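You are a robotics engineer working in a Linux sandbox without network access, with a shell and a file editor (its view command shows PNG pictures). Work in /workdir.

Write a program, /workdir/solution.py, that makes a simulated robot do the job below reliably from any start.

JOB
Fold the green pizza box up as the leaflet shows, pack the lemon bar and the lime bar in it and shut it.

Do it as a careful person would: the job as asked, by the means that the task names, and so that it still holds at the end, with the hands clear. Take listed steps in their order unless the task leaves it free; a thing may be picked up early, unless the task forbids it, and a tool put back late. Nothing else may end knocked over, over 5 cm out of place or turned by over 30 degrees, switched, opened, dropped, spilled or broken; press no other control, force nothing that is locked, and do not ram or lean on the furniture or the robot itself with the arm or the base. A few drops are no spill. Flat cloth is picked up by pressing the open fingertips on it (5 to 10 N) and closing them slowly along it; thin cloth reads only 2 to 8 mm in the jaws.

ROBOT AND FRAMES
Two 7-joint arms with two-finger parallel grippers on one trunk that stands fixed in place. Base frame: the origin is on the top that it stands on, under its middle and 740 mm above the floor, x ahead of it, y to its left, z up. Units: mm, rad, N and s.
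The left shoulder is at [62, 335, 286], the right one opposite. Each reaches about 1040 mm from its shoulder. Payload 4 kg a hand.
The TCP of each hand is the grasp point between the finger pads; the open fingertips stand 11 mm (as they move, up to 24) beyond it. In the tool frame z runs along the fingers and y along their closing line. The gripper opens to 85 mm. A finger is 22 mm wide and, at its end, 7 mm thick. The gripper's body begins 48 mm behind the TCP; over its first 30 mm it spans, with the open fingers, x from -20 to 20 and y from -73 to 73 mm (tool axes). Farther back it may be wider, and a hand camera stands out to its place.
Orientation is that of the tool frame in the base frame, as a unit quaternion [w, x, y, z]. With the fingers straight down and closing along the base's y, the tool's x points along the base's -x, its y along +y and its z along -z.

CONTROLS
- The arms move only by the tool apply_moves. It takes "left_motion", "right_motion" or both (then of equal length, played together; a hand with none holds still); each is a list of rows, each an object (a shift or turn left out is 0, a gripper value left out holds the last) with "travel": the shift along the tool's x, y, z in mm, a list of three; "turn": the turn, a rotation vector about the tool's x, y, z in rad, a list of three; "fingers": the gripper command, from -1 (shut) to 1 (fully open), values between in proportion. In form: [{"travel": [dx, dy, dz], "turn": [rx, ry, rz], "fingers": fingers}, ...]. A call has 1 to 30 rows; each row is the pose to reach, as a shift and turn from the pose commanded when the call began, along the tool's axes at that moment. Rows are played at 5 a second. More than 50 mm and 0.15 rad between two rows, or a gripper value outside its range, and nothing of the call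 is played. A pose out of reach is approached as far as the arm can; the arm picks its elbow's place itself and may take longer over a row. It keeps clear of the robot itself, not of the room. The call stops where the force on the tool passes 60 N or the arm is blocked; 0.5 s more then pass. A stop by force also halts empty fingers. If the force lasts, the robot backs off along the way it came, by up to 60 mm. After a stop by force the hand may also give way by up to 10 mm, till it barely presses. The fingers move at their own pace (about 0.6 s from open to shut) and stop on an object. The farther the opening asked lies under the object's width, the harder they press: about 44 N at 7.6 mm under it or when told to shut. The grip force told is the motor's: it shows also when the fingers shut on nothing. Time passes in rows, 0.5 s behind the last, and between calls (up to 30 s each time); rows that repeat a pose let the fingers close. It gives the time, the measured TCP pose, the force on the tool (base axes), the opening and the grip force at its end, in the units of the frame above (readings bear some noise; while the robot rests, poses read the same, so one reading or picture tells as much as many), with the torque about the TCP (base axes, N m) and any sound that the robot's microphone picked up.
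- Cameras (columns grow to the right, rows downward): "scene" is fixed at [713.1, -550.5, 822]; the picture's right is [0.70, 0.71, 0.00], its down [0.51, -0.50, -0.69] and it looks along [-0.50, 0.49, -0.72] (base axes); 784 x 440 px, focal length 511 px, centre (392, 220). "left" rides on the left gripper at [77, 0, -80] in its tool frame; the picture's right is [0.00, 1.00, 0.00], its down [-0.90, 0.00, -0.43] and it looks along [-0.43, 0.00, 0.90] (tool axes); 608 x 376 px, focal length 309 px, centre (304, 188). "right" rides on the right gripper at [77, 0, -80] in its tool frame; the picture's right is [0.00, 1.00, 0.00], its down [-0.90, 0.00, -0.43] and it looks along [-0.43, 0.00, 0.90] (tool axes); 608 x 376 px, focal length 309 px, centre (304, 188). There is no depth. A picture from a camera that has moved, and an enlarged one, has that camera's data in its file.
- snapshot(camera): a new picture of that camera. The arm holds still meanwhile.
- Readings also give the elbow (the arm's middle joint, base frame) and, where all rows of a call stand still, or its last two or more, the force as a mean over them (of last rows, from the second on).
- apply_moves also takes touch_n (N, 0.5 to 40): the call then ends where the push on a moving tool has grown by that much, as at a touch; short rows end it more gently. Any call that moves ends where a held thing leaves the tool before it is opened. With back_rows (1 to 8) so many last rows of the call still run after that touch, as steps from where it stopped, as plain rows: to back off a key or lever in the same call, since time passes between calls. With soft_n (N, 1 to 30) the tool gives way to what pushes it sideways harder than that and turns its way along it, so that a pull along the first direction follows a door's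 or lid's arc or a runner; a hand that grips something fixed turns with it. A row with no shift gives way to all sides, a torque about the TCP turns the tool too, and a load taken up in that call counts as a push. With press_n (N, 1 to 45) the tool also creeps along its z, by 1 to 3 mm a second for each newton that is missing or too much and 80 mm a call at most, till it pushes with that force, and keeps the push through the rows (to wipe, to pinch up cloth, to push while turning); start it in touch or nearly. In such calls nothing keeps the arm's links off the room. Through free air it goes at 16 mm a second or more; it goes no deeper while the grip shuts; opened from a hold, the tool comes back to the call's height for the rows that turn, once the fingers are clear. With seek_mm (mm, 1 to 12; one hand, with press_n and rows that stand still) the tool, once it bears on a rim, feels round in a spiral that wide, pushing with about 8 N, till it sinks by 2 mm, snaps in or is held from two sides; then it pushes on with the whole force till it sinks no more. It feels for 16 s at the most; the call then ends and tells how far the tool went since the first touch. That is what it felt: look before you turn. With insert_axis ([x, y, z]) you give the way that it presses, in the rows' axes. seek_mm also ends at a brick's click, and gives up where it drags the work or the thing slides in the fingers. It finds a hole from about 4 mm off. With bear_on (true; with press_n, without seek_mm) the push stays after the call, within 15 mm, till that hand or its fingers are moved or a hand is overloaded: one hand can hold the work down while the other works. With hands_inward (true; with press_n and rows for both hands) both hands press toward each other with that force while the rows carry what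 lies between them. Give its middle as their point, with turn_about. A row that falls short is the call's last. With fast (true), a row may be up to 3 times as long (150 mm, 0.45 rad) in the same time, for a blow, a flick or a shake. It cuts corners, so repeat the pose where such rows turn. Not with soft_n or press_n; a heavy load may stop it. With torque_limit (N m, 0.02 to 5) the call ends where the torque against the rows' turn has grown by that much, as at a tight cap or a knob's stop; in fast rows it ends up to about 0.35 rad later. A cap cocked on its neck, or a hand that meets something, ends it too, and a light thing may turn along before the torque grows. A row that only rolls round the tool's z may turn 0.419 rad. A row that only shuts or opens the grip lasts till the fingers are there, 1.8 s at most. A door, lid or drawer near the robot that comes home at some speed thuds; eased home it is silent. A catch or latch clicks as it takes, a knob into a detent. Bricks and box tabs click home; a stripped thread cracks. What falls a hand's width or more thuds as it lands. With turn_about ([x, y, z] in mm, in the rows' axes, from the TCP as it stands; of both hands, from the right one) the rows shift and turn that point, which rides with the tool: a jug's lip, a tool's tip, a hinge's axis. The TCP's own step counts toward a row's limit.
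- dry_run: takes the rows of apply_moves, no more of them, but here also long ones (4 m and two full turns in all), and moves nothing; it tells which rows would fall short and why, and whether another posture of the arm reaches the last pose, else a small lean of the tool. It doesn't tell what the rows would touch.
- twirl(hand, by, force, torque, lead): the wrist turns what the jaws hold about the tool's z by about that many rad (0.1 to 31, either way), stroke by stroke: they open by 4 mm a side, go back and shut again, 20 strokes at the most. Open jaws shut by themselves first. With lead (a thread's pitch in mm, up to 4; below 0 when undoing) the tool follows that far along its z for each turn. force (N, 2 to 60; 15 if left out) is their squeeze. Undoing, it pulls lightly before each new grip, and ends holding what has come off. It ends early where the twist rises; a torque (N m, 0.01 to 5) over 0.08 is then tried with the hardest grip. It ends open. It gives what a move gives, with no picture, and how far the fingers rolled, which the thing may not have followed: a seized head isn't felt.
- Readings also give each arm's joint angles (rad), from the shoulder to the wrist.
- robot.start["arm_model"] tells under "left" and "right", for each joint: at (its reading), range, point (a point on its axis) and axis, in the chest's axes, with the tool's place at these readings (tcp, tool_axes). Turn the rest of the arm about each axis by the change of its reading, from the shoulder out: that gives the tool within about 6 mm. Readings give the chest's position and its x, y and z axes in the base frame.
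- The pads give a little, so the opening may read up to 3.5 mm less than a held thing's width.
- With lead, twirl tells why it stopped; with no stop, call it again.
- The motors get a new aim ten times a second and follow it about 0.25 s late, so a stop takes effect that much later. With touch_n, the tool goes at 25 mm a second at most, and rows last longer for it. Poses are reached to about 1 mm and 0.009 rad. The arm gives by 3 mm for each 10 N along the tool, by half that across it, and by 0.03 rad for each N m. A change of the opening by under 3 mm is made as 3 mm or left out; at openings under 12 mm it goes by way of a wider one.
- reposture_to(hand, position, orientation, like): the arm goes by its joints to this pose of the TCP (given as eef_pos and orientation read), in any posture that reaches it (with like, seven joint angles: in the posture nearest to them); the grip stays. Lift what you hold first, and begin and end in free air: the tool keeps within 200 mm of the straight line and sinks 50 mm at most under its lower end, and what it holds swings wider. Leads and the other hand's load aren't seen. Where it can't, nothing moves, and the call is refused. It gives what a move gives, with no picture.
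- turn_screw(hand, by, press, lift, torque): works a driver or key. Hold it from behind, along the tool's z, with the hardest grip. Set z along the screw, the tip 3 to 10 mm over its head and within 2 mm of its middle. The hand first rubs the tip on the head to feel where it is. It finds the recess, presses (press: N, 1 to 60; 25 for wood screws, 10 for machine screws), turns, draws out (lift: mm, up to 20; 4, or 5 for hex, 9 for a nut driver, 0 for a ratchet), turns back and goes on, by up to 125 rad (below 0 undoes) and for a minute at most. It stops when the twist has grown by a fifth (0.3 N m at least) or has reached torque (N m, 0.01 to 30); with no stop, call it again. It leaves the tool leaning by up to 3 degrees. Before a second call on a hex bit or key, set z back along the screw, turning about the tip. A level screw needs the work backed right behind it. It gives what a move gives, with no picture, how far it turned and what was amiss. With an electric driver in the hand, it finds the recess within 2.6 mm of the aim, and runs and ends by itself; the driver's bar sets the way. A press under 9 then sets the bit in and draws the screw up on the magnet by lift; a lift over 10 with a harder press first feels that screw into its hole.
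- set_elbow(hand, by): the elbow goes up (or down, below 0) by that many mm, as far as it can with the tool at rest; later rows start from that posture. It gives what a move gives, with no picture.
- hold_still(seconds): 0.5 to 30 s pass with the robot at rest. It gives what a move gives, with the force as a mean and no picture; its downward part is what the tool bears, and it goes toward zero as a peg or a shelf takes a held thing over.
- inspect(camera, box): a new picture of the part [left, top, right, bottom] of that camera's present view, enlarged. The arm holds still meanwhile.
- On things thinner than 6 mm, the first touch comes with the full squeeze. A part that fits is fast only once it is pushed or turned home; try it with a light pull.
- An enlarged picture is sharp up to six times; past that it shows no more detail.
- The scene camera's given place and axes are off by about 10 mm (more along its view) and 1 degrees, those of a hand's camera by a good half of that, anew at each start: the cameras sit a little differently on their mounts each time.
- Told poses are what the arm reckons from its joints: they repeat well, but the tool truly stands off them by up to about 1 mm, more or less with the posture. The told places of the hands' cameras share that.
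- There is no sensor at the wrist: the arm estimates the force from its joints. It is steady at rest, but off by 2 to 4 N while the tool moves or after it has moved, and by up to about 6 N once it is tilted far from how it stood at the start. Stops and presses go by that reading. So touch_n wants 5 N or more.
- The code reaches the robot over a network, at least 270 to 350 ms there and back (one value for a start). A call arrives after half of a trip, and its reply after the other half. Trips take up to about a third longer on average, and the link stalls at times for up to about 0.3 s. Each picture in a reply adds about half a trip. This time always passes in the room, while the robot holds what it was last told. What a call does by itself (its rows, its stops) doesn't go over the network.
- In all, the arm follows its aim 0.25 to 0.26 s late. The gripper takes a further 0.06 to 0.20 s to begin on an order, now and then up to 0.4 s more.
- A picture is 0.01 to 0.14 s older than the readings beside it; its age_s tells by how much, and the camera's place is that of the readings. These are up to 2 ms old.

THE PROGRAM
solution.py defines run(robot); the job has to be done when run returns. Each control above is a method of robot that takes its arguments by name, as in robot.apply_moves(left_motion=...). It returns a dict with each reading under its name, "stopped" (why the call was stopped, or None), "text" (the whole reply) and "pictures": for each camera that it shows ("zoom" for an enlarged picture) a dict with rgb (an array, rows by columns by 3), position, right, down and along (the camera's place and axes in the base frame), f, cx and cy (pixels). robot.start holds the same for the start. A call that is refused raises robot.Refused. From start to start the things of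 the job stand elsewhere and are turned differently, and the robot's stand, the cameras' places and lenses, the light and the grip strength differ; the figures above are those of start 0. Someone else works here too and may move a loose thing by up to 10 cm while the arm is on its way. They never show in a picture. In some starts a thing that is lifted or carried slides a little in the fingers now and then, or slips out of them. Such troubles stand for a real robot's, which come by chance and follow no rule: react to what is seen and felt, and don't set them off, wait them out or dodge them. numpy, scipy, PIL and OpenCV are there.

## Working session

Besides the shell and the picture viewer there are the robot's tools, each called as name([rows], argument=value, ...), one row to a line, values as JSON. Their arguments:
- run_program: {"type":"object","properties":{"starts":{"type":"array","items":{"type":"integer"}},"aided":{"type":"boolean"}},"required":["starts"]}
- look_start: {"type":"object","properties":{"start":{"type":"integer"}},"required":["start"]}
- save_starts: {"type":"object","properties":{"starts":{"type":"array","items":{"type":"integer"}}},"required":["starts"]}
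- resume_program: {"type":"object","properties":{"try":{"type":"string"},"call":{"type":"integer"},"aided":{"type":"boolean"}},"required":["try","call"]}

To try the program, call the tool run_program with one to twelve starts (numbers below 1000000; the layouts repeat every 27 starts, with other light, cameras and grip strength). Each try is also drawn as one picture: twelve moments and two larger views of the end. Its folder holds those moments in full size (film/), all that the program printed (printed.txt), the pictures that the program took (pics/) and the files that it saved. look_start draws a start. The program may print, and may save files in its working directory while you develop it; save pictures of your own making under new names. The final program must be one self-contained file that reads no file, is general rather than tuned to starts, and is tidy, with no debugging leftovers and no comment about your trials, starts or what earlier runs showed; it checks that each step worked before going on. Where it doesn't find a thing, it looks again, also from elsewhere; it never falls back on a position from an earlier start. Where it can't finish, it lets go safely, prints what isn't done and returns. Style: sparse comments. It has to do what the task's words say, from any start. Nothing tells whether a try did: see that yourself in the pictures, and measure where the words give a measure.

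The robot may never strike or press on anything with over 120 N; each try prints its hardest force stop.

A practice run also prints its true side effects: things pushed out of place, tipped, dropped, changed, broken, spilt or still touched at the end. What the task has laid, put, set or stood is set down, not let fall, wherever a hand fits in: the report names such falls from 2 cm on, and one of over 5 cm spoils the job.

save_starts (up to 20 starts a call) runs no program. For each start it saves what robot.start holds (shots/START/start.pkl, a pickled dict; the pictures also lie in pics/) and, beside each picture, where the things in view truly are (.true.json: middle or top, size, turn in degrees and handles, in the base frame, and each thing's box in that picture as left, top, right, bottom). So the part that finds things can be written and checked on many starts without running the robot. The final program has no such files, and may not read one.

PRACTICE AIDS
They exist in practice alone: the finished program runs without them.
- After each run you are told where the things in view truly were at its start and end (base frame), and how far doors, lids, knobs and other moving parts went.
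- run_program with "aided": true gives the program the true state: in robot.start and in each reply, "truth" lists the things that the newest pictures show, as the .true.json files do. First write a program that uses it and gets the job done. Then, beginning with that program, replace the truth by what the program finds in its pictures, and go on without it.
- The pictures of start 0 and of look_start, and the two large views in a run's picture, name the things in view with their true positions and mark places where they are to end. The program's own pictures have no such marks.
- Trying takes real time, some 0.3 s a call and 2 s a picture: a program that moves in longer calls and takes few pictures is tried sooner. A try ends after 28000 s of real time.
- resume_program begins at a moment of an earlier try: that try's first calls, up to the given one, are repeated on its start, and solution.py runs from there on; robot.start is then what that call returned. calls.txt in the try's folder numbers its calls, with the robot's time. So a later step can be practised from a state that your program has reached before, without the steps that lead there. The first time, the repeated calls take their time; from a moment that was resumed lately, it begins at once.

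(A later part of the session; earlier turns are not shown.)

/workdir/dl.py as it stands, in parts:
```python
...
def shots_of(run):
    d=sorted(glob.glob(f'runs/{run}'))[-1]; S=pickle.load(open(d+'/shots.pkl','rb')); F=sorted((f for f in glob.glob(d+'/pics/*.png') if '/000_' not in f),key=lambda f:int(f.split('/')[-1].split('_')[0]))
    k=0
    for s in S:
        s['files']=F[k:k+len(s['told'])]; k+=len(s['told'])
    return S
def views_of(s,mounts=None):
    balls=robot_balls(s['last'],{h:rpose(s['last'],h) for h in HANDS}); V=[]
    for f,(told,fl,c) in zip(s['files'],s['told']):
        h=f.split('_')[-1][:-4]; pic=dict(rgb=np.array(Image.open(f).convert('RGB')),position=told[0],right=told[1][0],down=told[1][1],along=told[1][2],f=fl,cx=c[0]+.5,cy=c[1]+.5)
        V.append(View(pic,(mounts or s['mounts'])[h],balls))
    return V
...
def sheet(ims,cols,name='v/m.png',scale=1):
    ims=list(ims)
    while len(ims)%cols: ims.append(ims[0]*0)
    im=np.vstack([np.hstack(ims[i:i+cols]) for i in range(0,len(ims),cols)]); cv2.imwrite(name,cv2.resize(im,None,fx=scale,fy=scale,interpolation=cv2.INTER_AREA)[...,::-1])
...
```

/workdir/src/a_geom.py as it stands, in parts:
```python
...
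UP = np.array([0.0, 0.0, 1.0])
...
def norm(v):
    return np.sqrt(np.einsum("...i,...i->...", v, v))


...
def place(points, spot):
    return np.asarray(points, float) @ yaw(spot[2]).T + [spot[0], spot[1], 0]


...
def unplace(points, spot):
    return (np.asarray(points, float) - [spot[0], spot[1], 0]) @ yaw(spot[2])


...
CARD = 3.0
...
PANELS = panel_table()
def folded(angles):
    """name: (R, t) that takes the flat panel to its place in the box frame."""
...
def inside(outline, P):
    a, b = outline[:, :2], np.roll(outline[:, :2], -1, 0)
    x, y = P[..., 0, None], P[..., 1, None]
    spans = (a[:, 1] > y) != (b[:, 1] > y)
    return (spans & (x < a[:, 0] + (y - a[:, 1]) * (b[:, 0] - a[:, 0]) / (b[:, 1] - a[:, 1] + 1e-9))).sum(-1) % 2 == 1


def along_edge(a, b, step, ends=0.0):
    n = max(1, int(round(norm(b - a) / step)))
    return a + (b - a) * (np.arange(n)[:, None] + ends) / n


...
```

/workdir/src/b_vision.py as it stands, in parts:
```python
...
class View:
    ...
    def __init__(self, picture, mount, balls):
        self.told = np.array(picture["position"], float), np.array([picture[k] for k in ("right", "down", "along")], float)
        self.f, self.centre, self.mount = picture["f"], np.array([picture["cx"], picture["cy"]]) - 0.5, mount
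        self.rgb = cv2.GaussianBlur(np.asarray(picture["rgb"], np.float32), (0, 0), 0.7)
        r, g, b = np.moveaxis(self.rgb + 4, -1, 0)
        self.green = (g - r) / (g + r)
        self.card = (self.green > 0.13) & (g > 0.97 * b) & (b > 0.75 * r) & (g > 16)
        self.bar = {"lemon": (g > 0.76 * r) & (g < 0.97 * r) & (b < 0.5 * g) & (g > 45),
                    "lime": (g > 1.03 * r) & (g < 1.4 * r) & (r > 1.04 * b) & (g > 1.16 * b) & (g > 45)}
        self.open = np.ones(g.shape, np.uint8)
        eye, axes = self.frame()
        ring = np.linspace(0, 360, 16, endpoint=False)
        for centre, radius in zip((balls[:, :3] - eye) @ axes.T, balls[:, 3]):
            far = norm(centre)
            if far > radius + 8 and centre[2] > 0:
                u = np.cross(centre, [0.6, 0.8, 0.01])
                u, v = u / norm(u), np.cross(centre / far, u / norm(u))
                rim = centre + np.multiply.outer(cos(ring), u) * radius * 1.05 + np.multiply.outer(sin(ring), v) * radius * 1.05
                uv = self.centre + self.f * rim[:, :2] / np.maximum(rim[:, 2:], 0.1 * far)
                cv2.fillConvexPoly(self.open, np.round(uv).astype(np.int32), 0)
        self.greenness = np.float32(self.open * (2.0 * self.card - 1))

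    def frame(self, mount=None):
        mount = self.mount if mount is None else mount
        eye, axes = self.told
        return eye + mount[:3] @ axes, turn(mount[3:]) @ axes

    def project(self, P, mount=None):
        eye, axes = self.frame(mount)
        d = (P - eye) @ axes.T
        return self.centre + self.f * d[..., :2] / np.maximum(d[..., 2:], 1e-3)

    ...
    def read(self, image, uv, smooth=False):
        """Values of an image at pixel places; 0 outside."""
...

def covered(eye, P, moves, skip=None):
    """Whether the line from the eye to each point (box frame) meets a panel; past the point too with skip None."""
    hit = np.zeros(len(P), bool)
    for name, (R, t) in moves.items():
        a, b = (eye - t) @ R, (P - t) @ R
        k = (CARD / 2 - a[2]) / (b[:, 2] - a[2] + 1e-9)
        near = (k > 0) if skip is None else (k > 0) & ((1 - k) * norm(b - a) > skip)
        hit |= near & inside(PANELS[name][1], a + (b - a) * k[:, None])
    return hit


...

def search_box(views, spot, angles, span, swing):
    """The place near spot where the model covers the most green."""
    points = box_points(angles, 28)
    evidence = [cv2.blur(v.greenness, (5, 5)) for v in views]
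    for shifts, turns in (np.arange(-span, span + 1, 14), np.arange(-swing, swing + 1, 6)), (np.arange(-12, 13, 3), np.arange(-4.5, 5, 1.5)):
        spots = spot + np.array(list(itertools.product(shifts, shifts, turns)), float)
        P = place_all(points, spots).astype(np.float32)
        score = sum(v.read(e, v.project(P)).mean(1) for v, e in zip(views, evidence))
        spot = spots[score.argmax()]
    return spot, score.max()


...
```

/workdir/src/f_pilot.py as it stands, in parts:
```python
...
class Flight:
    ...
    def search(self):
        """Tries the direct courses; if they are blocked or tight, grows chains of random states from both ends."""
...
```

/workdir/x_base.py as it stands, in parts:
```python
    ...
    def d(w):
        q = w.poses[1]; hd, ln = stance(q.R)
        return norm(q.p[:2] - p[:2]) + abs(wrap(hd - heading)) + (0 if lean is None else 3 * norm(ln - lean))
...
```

```bash
cd /workdir; cat dl.py t5.py t6.py t7.py | head -c 9000; ls runs | tail -22; ls runs/067_start38 | head; du -sh runs; df -h . | tail -1; cat lg.sh
```

```text
exec(open('dv.py').read())
from PIL import Image
def shots_of(run):
    d=sorted(glob.glob(f'runs/{run}'))[-1]; S=pickle.load(open(d+'/shots.pkl','rb')); F=sorted((f for f in glob.glob(d+'/pics/*.png') if '/000_' not in f),key=lambda f:int(f.split('/')[-1].split('_')[0]))
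    k=0
    for s in S:
        s['files']=F[k:k+len(s['told'])]; k+=len(s['told'])
    return S
def views_of(s,mounts=None):
    balls=robot_balls(s['last'],{h:rpose(s['last'],h) for h in HANDS}); V=[]
    for f,(told,fl,c) in zip(s['files'],s['told']):
        h=f.split('_')[-1][:-4]; pic=dict(rgb=np.array(Image.open(f).convert('RGB')),position=told[0],right=told[1][0],down=told[1][1],along=told[1][2],f=fl,cx=c[0]+.5,cy=c[1]+.5)
        V.append(View(pic,(mounts or s['mounts'])[h],balls))
    return V
def wire(v,spot,angles,k=1,gain=None):
    im=v.rgb.copy(); im*=gain or min(3,105/im.mean()); im[v.open==0]*=.6; im=cv2.resize(im.clip(0,255).astype('u1'),None,fx=k,fy=k,interpolation=cv2.INTER_CUBIC)
    if spot is not None:
      for name,(R,t) in folded(angles).items():
        P=place(PANELS[name][1]@R.T+t,spot)
        if (((P-v.frame()[0])@v.frame()[1][2])>10).all(): cv2.polylines(im,[np.round((v.project(P)+.5)*k*8).clip(-3e4,3e4).astype(np.int32)],True,(255,60,60),1,cv2.LINE_AA,3)
    return im
def sheet(ims,cols,name='v/m.png',scale=1):
    ims=list(ims)
    while len(ims)%cols: ims.append(ims[0]*0)
    im=np.vstack([np.hstack(ims[i:i+cols]) for i in range(0,len(ims),cols)]); cv2.imwrite(name,cv2.resize(im,None,fx=scale,fy=scale,interpolation=cv2.INTER_AREA)[...,::-1])
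def tag(im,t): cv2.putText(im,t,(4,22),0,.7,(255,255,0),2); return im
exec(open('dl.py').read())
S=shots_of(sys.argv[1]); ims=[]
for s in S:
    if s['step'] and s['step'] not in ('Ear e--','Ear e++','Lock','Fold w+'):
        for v in views_of(s): ims.append(tag(wire(v,None,s['truth']['angles']),f"{s['call']} {s['step']}"))
sheet(ims,4,scale=.64)
exec(open('dl.py').read())
def short(k): return k if isinstance(k, str) else k[0][0] + ''.join('-+'[v > 0] for v in k[1:])
def label(st): return type(st).__name__ + (' ' + short(st.panel) if hasattr(st, 'panel') else '')
STEPS={label(st):st for g in stages() for st in g}
def fmt(a,keys): return ' '.join(f'{a.get(k,0):.0f}' for k in keys)
if __name__=='__main__':
  for run in sys.argv[1:]:
    S=shots_of(run); print(run)
    for s in S[4:]:
        if not s['step']: continue
        st=STEPS[s['step']]; V=views_of(s); T=s['truth']; t=time.time(); before=s['angles']; guess={**before,**st.follows(before)}
        f=fit_box(V,s['spot'],guess,reaches=(14,8,4))
        a=search_hinges(V,f.spot,[guess,before][:1+(guess!=before)],st.watch)
        f=fit_box(V,f.spot,a,loose=st.watch,reaches=(6,4,3,2))
        print(f"{s['call']:4d}{s['step']:10s} moved{np.round(T['spot']-s['spot'])} err{np.round(f.spot-T['spot'],1)} sh{f.share:.2f} d{f.doubt:.1f} found[{fmt(a,st.watch)}] fit[{fmt(f.angles,st.watch)}] true[{fmt(T['angles'],st.watch)}] seen{[f.seen[k] for k in st.watch]} {time.time()-t:.1f}s".replace('. ',' ').replace('  ',' '))
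exec(open('dl.py').read())
S={s['call']:s for s in shots_of(sys.argv[1])}; ims=[]
for c,k in (map(int,a.split(':')) for a in sys.argv[2:]):
    s=S[c]; v=views_of(s)[k]; T=s['truth']; im=v.rgb.copy(); im*=min(3,105/im.mean()); im=cv2.resize(im.clip(0,255).astype('u1'),None,fx=2,fy=2,interpolation=cv2.INTER_CUBIC)
    i,shift,uv,nrm,tried=edge_marks(v,T['spot'],T['angles'],8); p=RIMS.posed(folded(T['angles']))[0]; px=lambda q:tuple(np.round((q+.5)*2).astype(int).tolist())
    for q in v.project(place(p[np.setdiff1d(tried,i)],T['spot'])): cv2.circle(im,px(q),3,(0,0,255),-1)
    for q,m in zip(v.project(place(p[i]+shift,T['spot'])),uv): cv2.circle(im,px(q),2,(255,0,0),-1); cv2.line(im,px(q),px(m),(255,255,255),1); cv2.circle(im,px(m),1,(255,255,255),-1)
    ims.append(im[:640])
sheet(ims,1)
062_start16
062_start18
062_start2
062_start24
062_start3
062_start4
062_start6
063_start0
063_start15
063_start38
063_start4
063_start41
064_start38
065_start38
066_start38
067_start0
067_start15
067_start21
067_start38
067_start4
067_start41
068_start4
calls.txt
film
film.png
log.txt
pics
printed.txt
shots.pkl
solution.py
983M	runs
/dev/vda        252G  2.5G   79G   4% /
#!/bin/bash
# lg.sh RUN from-pattern nlines
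d=$(ls -d runs/$1 | tail -1)
if [ -z "$2" ]; then grep -v '^  #' $d/log.txt | cut -c1-170; else grep -m1 -A${3:-20} -E "$2" $d/log.txt | cut -c1-${4:-230}; fi
```

```bash
cd /workdir; cat dv.py | head -c 2500; python3 t5.py 067_start38
```

```text
import pickle,json,glob,time,sys
exec(''.join(open(f).read() for f in sorted(glob.glob('src/[a-z]_*.py'))))
np.set_printoptions(precision=2,suppress=True,linewidth=200)
def rpose(last,h):
    w,x,y,z=last[h+'_orientation']; return Pose(np.array(last[h+'_eef_pos'],float),Rotation.from_quat([x,y,z,w]).as_matrix(),min(85,last[h+'_gripper_width']))
def load(n):
    S=pickle.load(open(sorted(glob.glob(f'runs/06[12]_start{n}/survey.pkl'))[-1],'rb')); M={h:np.zeros(6) for h in HANDS}
    V=[View(s['pic'],M[s['hand']],robot_balls(s['last'],{h:rpose(s['last'],h) for h in HANDS})) for s in S]
    T={}
    for s in S:
        for t in s['truth'] or []: T[t['name']]=t
    return V,M,T
def draw(v,spot,angles,reach=3,k=2):
    im=v.rgb.copy(); im*=min(3,110/im.mean()); im[v.open==0]*=.6; im=cv2.resize(im.clip(0,255).astype('u1'),None,fx=k,fy=k,interpolation=cv2.INTER_CUBIC)
    i,shift,uv,nrm,tried=edge_marks(v,spot,angles,reach); p=RIMS.posed(folded(angles))[0]
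    for q in v.project(place(p[tried],spot)): cv2.circle(im,tuple(np.round((q+.5)*k).astype(int).tolist()),1,(255,0,0),-1)
    for q in uv: cv2.circle(im,tuple(np.round((q+.5)*k).astype(int).tolist()),1,(255,255,0),-1)
    return im
STARTS=[0,1,2,3,4,5,6,7,10,38,41,15,16,18,47,21,50,24]
```

View /workdir/v/m.png

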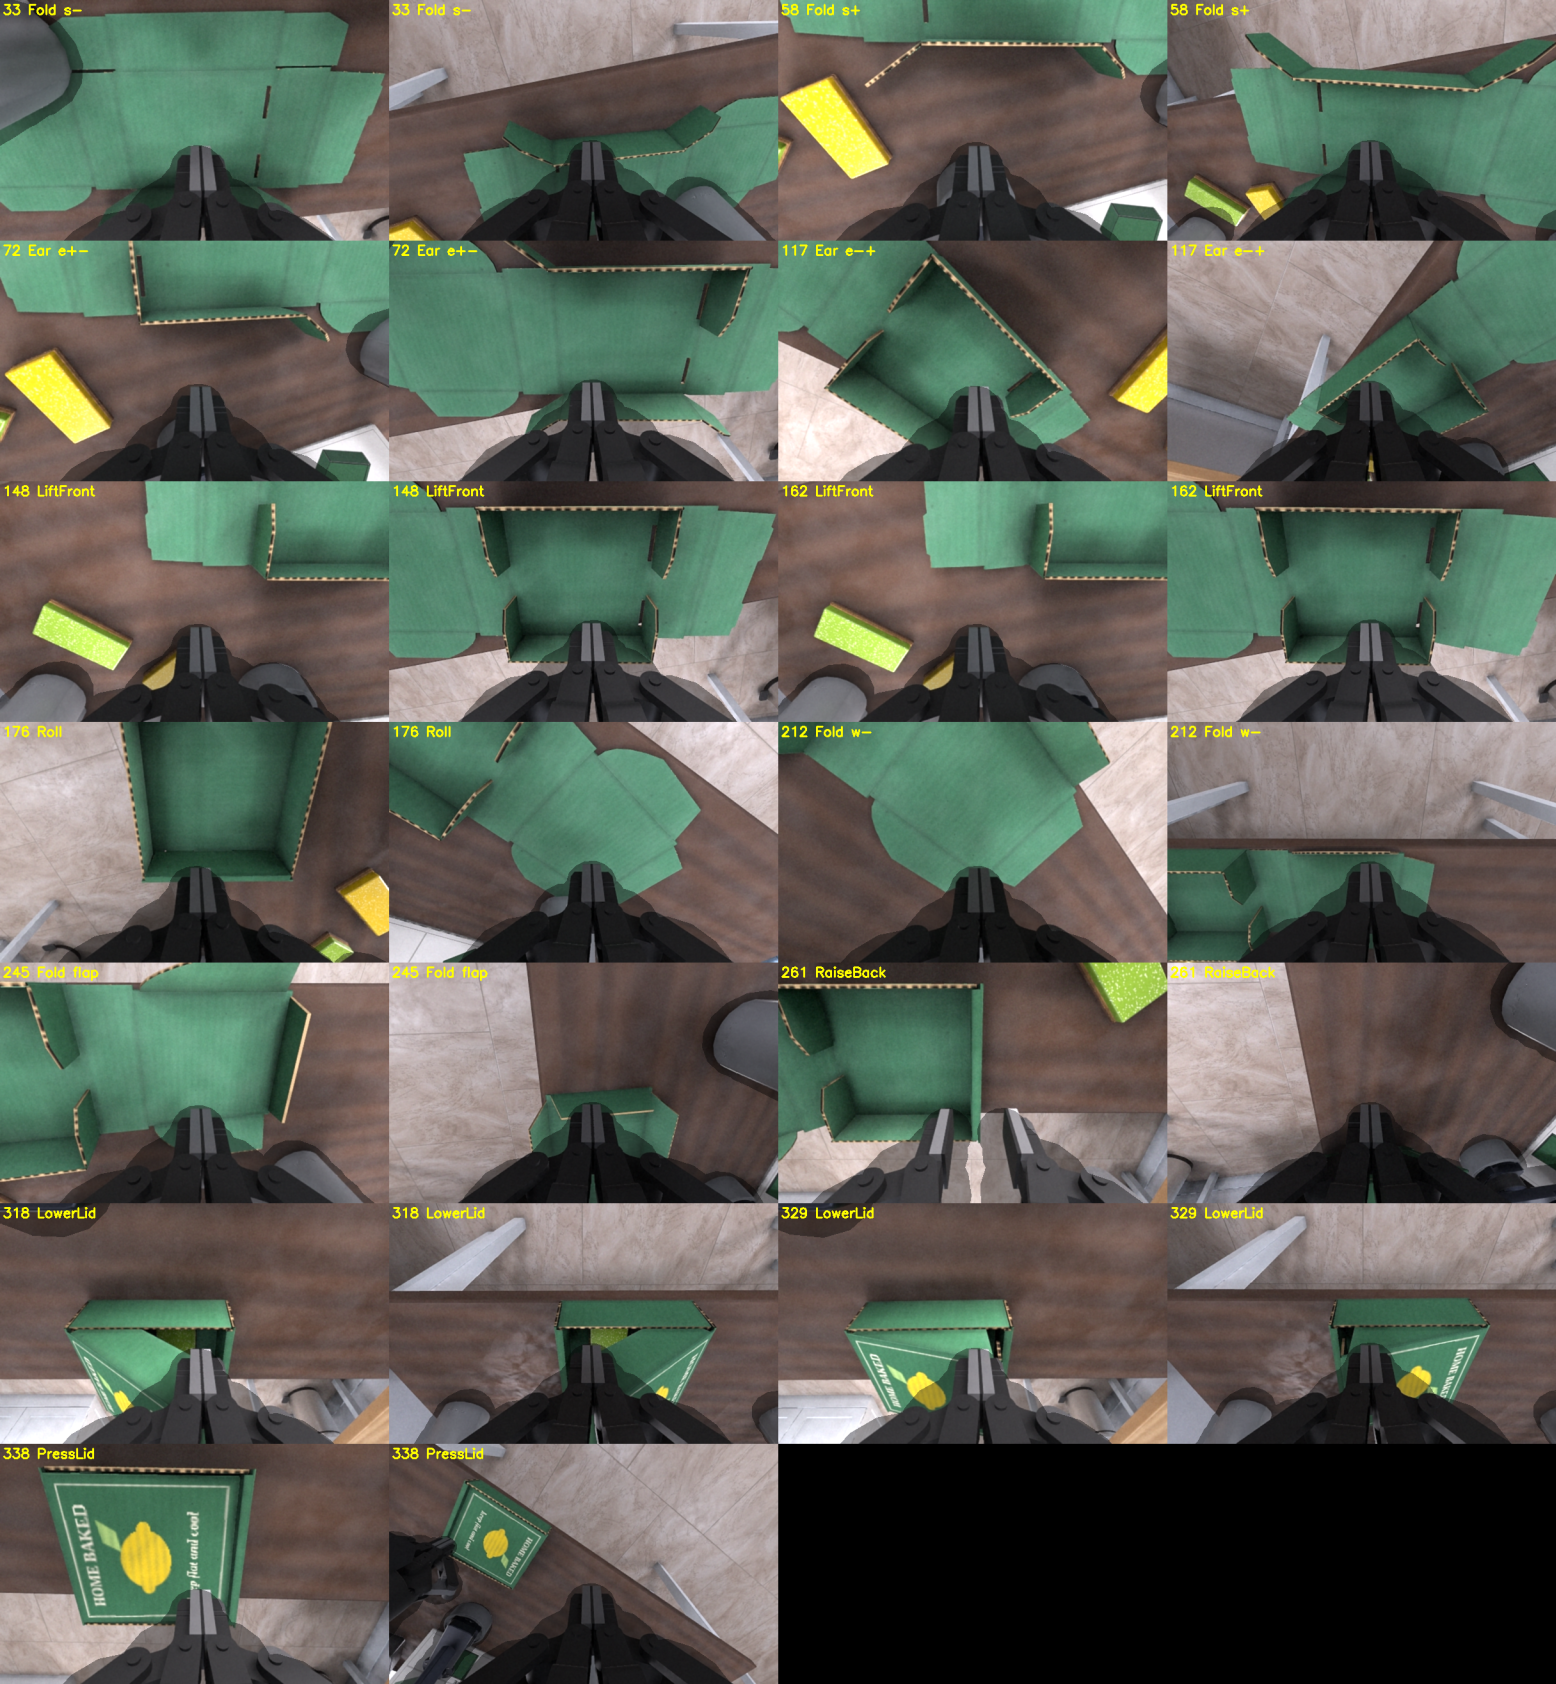

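```bash
cd /workdir; cat > mv.py <<'E'
import glob,re,numpy as np
for f in sorted(glob.glob('runs/06[3-8]*/log.txt')):
    last={}; ctx=''
    for l in open(f):
        if not l.startswith('  #'): 
            if l.startswith(('DO','DRAG','CARRY')): ctx=l[:30].strip()
            continue
        for n,v in re.findall(r'(box|lemon|lime)\(([-\d ]+)\)',l):
            v=np.array(v.split(),float)
            if n in last and np.hypot(*(v-last[n])[:2])>15 and not (ctx.startswith('DRAG') and n=='box') and not (ctx.startswith('CARRY '+n) and re.search(r'w(4\d|3\d|5\d)/',l)): print(f[5:16],ctx,n,last[n],v,l[:90].strip())
            last[n]=v
E
python3 mv.py | head -c 5000
```

```text
063_start0/ DO Fold s+ try0 box(285 -66 18 box [285. -67. 180.] [300. -70. 183.] #105 261s apply |l F(8 6 37) |r*28 p(234 -66 36) w0/35 F(0 0 0)  T: s+=4 box(300 -70 183
063_start0/ DO Ear e++ try0 box(298 -69 18 box [298. -69. 182.] [308. -55. 177.] #151 376s apply |l*19 p(248 -117 44) w0/35 F(0 1 0) |r F(4 6 20)  T: e++=155 s+=82 box(3
063_start38 DO Ear e-- try0 box(263 -131 1 box [ 263. -131.  178.] [ 254. -146.  177.] #100 234s apply |l F(-6 -3 19) |r*20 p(317 -84 42) w0/20 F(-1 1 2)  T: s-=80 e--=158 rim
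063_start38 DO Ear e++ try0 box(255 -143 1 box [ 255. -143.  176.] [ 293. -107.  164.] #114 260s apply |l*21 p(197 -191 46) w0/20 F(-8 -8 -1) |r F(3 8 18)  T: s+=94 e++=35 box
063_start38 DO Ear e+- try0 box(255 -87 16 box [255. -87. 168.] [ 269. -114.  173.] #153 338s apply |l*20 p(214 -26 42) w0/15 F(1 4 1) |r F(2 -8 20)  T: s+=80 e+-=139 box(2
063_start4/ DO Ear e++ try0 box(258 -132 1 box [ 258. -132.  178.] [291. -93. 167.] #100 249s apply |l*22 p(204 -179 48) w0/26 F(-4 -7 2) |r F(6 8 17)  T: e++=52 box(291 -9
063_start4/ DO Ear e-- try0 box(255 -110 1 box [ 255. -110.  168.] [ 243. -124.  166.] #126 298s apply |l F(-6 -4 20) |r*20 p(316 -72 43) w0/24 F(-1 4 0)  T: s-=82 e--=153 rim
063_start4/ DO Ear e+- try0 box(245 -122 1 box [ 245. -122.  166.] [ 257. -143.  168.] #141 332s apply |l*20 p(207 -62 43) w0/27 F(3 1 2) |r F(2 -7 20)  T: s+=72 e+-=166 box(2
067_start41 CARRY lemon right 2 (169 279 - box [263. -24. 182.] [212.   9. 214.] #239 556s apply |l*21 p(312 608 332) w0/29 F(2 -2 -1) |r*21 p(170 276 143) w66/0 F(1 0 2
067_start41 CARRY lime right 0 (60 160 30) lime [ 61. 161.  30.] [ 22. 123.  30.] #245 564s apply |l F(1 0 1) |r*3 p(60 160 63) w66/0 F(1 0 2)  T: lime(22 123 30)(0, 10.0
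067_start41 DRAG right (0 -78 43) h180 l(0 lemon [201.  24.  34.] [245. 235.  36.] #290 638s apply |l F(2 -2 2) |r*17 p(209 283 43) w10/40 F(-1 -1 1)  T: box(256 220 216)
067_start41 DRAG right (0 -78 43) h180 l(0 lime [237. -28.  34.] [282. 184.  36.] #290 638s apply |l F(2 -2 2) |r*17 p(209 283 43) w10/40 F(-1 -1 1)  T: box(256 220 216)
```

```bash
cd /workdir; ./lg.sh 067_start41 "CARRY lemon right 2" 32 210
```

```text
CARRY lemon right 2 (169 279 -78)->(180 260 30)
  #239 556s apply |l*21 p(312 608 332) w0/29 F(2 -2 -1) |r*21 p(170 276 143) w66/0 F(1 0 2)  T: w-=57 back=37 box(212 9 214)
CARRY lime right 0 (60 160 30)->(237 -27 394)
  #242 561s apply |l*15 p(400 185 330) w0/29 F(1 0 1) |r*15 p(60 160 144) w66/0 F(0 0 0) 
  #245 564s apply |l F(1 0 1) |r*3 p(60 160 63) w66/0 F(1 0 2)  T: lime(22 123 30)(0, 10.0)
  #246 565s apply |l F(1 0 1) |r*3 p(60 161 32) w67/2 F(0 -1 7)  T: lime(13 115 30)(0, 8.0)
  #247 567s apply |l F(1 0 1) |r*3 p(61 161 34) w41/2 F(2 -2 11)  T: lime(13 115 31)(0, 6.0)
  #248 568s apply |l F(1 0 1) |r*2 p(60 160 47) w41/0 F(0 0 0) 
  #249 571s apply |l F(1 0 1) |r*10 p(236 -28 94) w41/0 F(0 0 2) 
  #250 572s apply |l F(1 0 1) |r*4 p(236 -27 39) w41/0 F(0 0 2) 
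  #251 574s apply |l F(1 0 1) |r*2 p(237 -28 31) w41/0 F(0 0 2) 
  #252 576s apply |l F(1 0 1) |r*3 p(236 -28 31) w54/0 F(0 -1 2) 
  #253 577s apply |l F(1 0 1) |r*4 p(237 -28 144) w54/0 F(0 0 0) 
CARRY lime right 0 (13 115 31)->(237 -27 394)
  #256 581s apply |l*8 p(361 118 329) w0/29 F(0 0 -1) |r*8 p(12 116 143) w66/0 F(0 0 0) 
  #259 583s apply |l F(0 0 -1) |r*3 p(14 115 64) w66/0 F(1 0 0) 
  #260 585s apply |l F(0 0 -2) |r*3 p(13 115 29) w66/0 F(0 0 2) 
  #261 586s apply |l F(1 0 -1) |r*3 p(13 114 30) w42/4 F(0 -1 3)  T: lime(11 118 31)(0, 8.0)
  #262 588s apply |l F(1 0 -1) |r*2 p(13 115 47) w42/4 F(1 0 0) 
  #263 592s apply |l F(1 0 -1) |r*13 p(236 -29 93) w42/3 F(0 -1 0)  T: lime(234 -27 34)(0, 71.0)
  #264 593s apply |l F(1 0 -1) |r*4 p(236 -26 40) w42/3 F(0 -1 0)  T: lime(235 -24 34)(0, 18.0)
  #265 594s apply |l F(1 0 -1) |r*2 p(236 -26 33) w42/4 F(0 -2 3) 
  #266 596s apply |l F(1 0 -1) |r*3 p(237 -26 32) w54/0 F(0 -1 2) 
  #267 598s apply |l F(1 0 -1) |r*4 p(236 -27 145) w54/0 F(0 -1 1) 
CARRY lemon right 2 (169 279 -78)->(201 25 394)
  #270 603s apply |l*15 p(313 335 330) w0/29 F(2 0 0) |r*15 p(171 276 142) w66/0 F(0 0 1) 
  #273 606s apply |l F(2 0 0) |r*3 p(170 275 65) w66/0 F(0 0 2) 
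  #274 607s apply |l F(2 0 0) |r*3 p(170 275 30) w66/0 F(0 -1 2) 
  #275 609s apply |l F(2 0 0) |r*3 p(170 275 32) w42/4 F(1 -1 4) 
  #276 610s apply |l F(2 0 0) |r*2 p(170 275 48) w42/4 F(0 0 0) 
  #277 614s apply |l F(2 0 0) |r*18 p(204 26 94) w42/4 F(1 1 1)  T: lemon(201 24 34)(0, 72.0)
  #278 616s apply |l F(2 0 0) |r*4 p(206 27 41) w42/3 F(0 0 1) 
  #279 617s apply |l F(2 0 0) |r*2 p(205 28 34) w42/4 F(0 -1 4) stopped in row 2 (right hand): the held thing left the tool; the commanded pose is now the measured one
```

```bash
cd /workdir; cp -r src src_bak1; cat > /tmp/ed.py <<'E'
import re
s=open('src/b_vision.py').read()
a=s.index('def covered(eye'); b=s.index('def search_box(')
new='''def covered(eye, P, moves):
    """Whether a panel stands between the eye and each point, in the box frame."""
    hit = np.zeros(len(P), bool)
    for name, (R, t) in moves.items():
        a, b = (eye - t) @ R, (P - t) @ R
        k = (CARD / 2 - a[2]) / (b[:, 2] - a[2] + 1e-9)
        hit |= (k > 0) & ((1 - k) * norm(b - a) > 5) & inside(PANELS[name][1], a + (b - a) * k[:, None])
    return hit


class Rims:
    """The panels' edges in short pieces: middle, half of the piece, and the direction out of the panel."""

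    def __init__(self):
        rows = []
        for i, (name, (parent, outline)) in enumerate(PANELS.items()):
            hinges = [o[[0, -1]] for of, o in PANELS.values() if of == name] + [outline[[0, -1]]] * bool(parent)
            for a, b in zip(outline, np.roll(outline, -1, 0)):
                out = np.cross((b - a) / norm(b - a), UP)
                out = -out if inside(outline, (a + b) / 2 + 0.3 * out) else out
                middles = along_edge(a, b, 7, 0.5)
                for p in middles:
                    hinge = any(norm(p - c) + norm(p - d) < norm(c - d) + 0.05 for c, d in hinges)
                    rows.append((i, hinge, *p, *(b - a) / len(middles) / 2, *out))
        rows = np.array(rows)
        self.panel, self.cut = rows[:, 0].astype(int), rows[:, 1] == 0
        self.p, self.half, self.out = rows[:, 2:5], rows[:, 5:8], rows[:, 8:]

    def posed(self, moves):
        R, t = (np.array([moves[name][k] for name in PANELS])[self.panel] for k in (0, 1))
        p, half, out = (np.einsum("nij,nj->ni", R, v) for v in (self.p, self.half, self.out))
        return p + t, half, out, R[:, :, 2]


RIMS = Rims()


class Sketch:
    """The model as a view would show it: its faces are green, its cut edges are not."""

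    def __init__(self, view, spot, angles):
        moves, eye = folded(angles), unplace(view.frame()[0], spot)
        p, half, out, face = RIMS.posed(moves)
        corners = p[:, None] + np.stack([-half, half, half, -half], 1) + CARD / 2 * np.stack([face, face, -face, -face], 1)
        pieces = np.round(((view.project(place(corners, spot)) + 0.25) * 16).clip(-1e5, 1e5)).astype(np.int32)
        self.view, self.showing = view, ~covered(eye, p + out, moves)
        image = np.zeros(np.multiply(view.open.shape, 2), np.uint8)
        for i, corner in itertools.product(range(len(PANELS)), (0, 3)):
            cv2.fillPoly(image, [pieces[RIMS.panel == i, corner].copy()], 255, shift=3)
        for chosen, value in (~RIMS.cut, 255), (RIMS.cut & self.showing & (((eye - p) * out).sum(1) > 0), 0):
            for piece in pieces[chosen]:
                cv2.fillConvexPoly(image, piece, value, shift=3)
        self.image = cv2.GaussianBlur(cv2.resize(image, view.open.shape[::-1], interpolation=cv2.INTER_AREA), (0, 0), 1) / np.float32(255)
        self.uv, ends = (view.project(place(q, spot)) for q in (p, p + half))
        self.along = (ends - self.uv) / np.maximum(norm(ends - self.uv), 1e-6)[:, None]
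        self.scale = np.maximum(view.f / norm(p - eye), 1)
        self.showing &= norm(np.cross(half, p - eye)) > 1.2 * norm(p - eye)

    def marks(self, reach):
        """Slides the drawn edges across the picture, by up to reach mm: pieces found, their pixels and normals, pieces tried."""
        view, n = self.view, int(2 * reach)
        normal = self.along[:, ::-1] * [1, -1] * self.scale[:, None]
        line = self.uv[:, None] + np.arange(-n - 9, n + 10)[:, None] / 2 * normal[:, None]
        tried = np.flatnonzero(self.showing & view.read(view.open, line[:, n:-n:6]).all(1))
        drawn = view.read(self.image, line[tried, n:-n], True)
        edgy = np.ptp(drawn[:, 4:-4], axis=1) > 0.5
        tried, drawn = tried[edgy], drawn[edgy]
        seen = np.mean([view.read(view.face, line[tried] + k * self.along[tried, None], True) for k in (-1.5, 0, 1.5)], 0)
        seen = np.lib.stride_tricks.sliding_window_view(np.where(view.read(view.open, line[tried]), seen, 3), 19, axis=1)
        misfit = ((seen - drawn[:, None]) ** 2).mean(2) / drawn.var(1)[:, None]
        k = (misfit + 0.2 * abs(np.linspace(-1, 1, 2 * n + 1)))[:, 1:-1].argmin(1) + 1
        a, b, c = (misfit[np.arange(len(k)), k + d] for d in (-1, 0, 1))
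        found = (b < 0.6) & (b <= np.minimum(a, c))
        offset = (k - n + 0.5 * (a - c) / np.maximum(a - 2 * b + c, 1e-6))[found] / 2
        at = tried[found]
        return at, self.uv[at] + offset[:, None] * normal[at], normal[at] / self.scale[at, None] ** 2, tried

    def likeness(self):
        found, *_, tried = self.marks(3)
        return 1.6 * len(found) - 0.6 * len(tried) + (self.image * self.view.greenness).sum() / 400


class Fit(NamedTuple):
    spot: np.ndarray
    angles: dict
    share: float
    doubt: float
    blur: dict


def fit_box(views, spot, angles, loose=(), mounts=(), reaches=(10, 6, 3, 2)):
    """Draws the model's edges onto those in the pictures, by moving it, turning the loose hinges and mending the mounts."""
    loose, start = list(loose), np.r_[spot, [angles.get(name, 0) for name in loose], np.ravel(mounts)]
    spread = np.r_[60, 60, 20, [20] * len(loose), [6, 6, 6, 0.6, 0.6, 0.6] * len(mounts)]
    n, x = 3 + len(loose), start.copy()
    shape = lambda x: {**angles, **dict(zip(loose, x[3:n]))}

    def misses(x):
        p = place(RIMS.posed(folded(shape(x)))[0], x[:3])
        mended = {id(m): x[n + 6 * i:n + 6 * i + 6] for i, m in enumerate(mounts)}
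        return np.concatenate([((v.project(p[i], mended.get(id(v.mount))) - uv) * normal).sum(1) for v, (i, uv, normal, _) in zip(views, marks)])

    for reach in reaches:
        marks = [Sketch(v, x[:3], shape(x)).marks(reach) for v in views]
        for _ in range(3):
            miss = misses(x)
            J = np.stack([(misses(x + d) - miss) / 0.01 for d in np.eye(len(x)) * 0.01], 1)
            weight = 1 / (1 + (miss / (0.5 * reach)) ** 2) ** 2 / 4
            H = J.T @ (J * weight[:, None]) + np.diag(spread ** -2.0)
            x = x - np.linalg.solve(H, J.T @ (weight * miss) + (x - start) / spread ** 2)
        for i, m in enumerate(mounts):
            m[:] = x[n + 6 * i:n + 6 * i + 6]
    share = (abs(misses(x)) < 1.5).sum() / max(sum(len(m[3]) for m in marks), 20)
    sigma = np.sqrt(np.diag(np.linalg.inv(H)))
    return Fit(x[:3], shape(x), share, norm(sigma[:3] * [1, 1, 2]), dict(zip(loose, sigma[3:n])))


def likeness(views, spot, angles):
    return sum(Sketch(v, spot, angles).likeness() for v in views)


def search_hinges(views, spot, guesses, ranges):
    """The likeliest angles: from each guess, the hinges are swept in turn through their ranges."""
    results = []
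    for angles in guesses:
        score = likeness(views, spot, angles)
        for name, (low, high) in ranges.items():
            trials = [{**angles, name: a} for a in np.arange(low, high, 4.0)]
            score, angles = max([(score + 2, angles)] + [(likeness(views, spot, trial), trial) for trial in trials], key=first)
        results.append((score, angles))
    return max(results, key=first)[1]


'''
s=s[:a]+new+s[b:]
s=s.replace("        self.greenness = np.float32(self.open * (2.0 * self.card - 1))\n","        self.face = np.clip(self.green / 0.22, 0, 1) * (b > 0.7 * r)\n        self.greenness = self.open * (2 * self.face - 1)\n")
s=s.replace("np.maximum(d[..., 2:], 1e-3)","np.maximum(d[..., 2:], 10)")
open('src/b_vision.py','w').write(s)
E
python3 /tmp/ed.py
cat > t7.py <<'E'
exec(open('dl.py').read())
def marked(v,spot,angles,reach=5,k=2):
    im=v.rgb.copy(); im*=min(3,105/im.mean()); im=cv2.resize(im.clip(0,255).astype('u1'),None,fx=k,fy=k,interpolation=cv2.INTER_CUBIC)
    sk=Sketch(v,spot,angles); i,uv,nrm,tried=sk.marks(reach); px=lambda q:tuple(np.round((q+.5)*k).astype(int).tolist())
    for q in sk.uv[np.setdiff1d(tried,i)]: cv2.circle(im,px(q),k+1,(0,0,255),-1)
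    for q,m in zip(sk.uv[i],uv): cv2.circle(im,px(q),k,(255,0,0),-1); cv2.line(im,px(q),px(m),(255,255,255),1); cv2.circle(im,px(m),1,(255,255,255),-1)
    return im,cv2.resize(np.stack([sk.image,v.face*v.open,v.face*v.open],-1)*255,None,fx=k,fy=k).astype('u1')
if __name__=='__main__':
  S={s['call']:s for s in shots_of(sys.argv[1])}; ims=[]
  for c,k in (map(int,a.split(':')) for a in sys.argv[2:]):
    s=S[c]; v=views_of(s)[k]; T=s['truth']; t=time.time(); ims+=[im[:620] for im in marked(v,T['spot'],T['angles'])]; print(time.time()-t)
  sheet(ims,2,scale=.75)
E
python3 t7.py 067_start38 58:1 148:1 245:0
```

```text
0.027118444442749023
0.014655351638793945
0.011558771133422852
```

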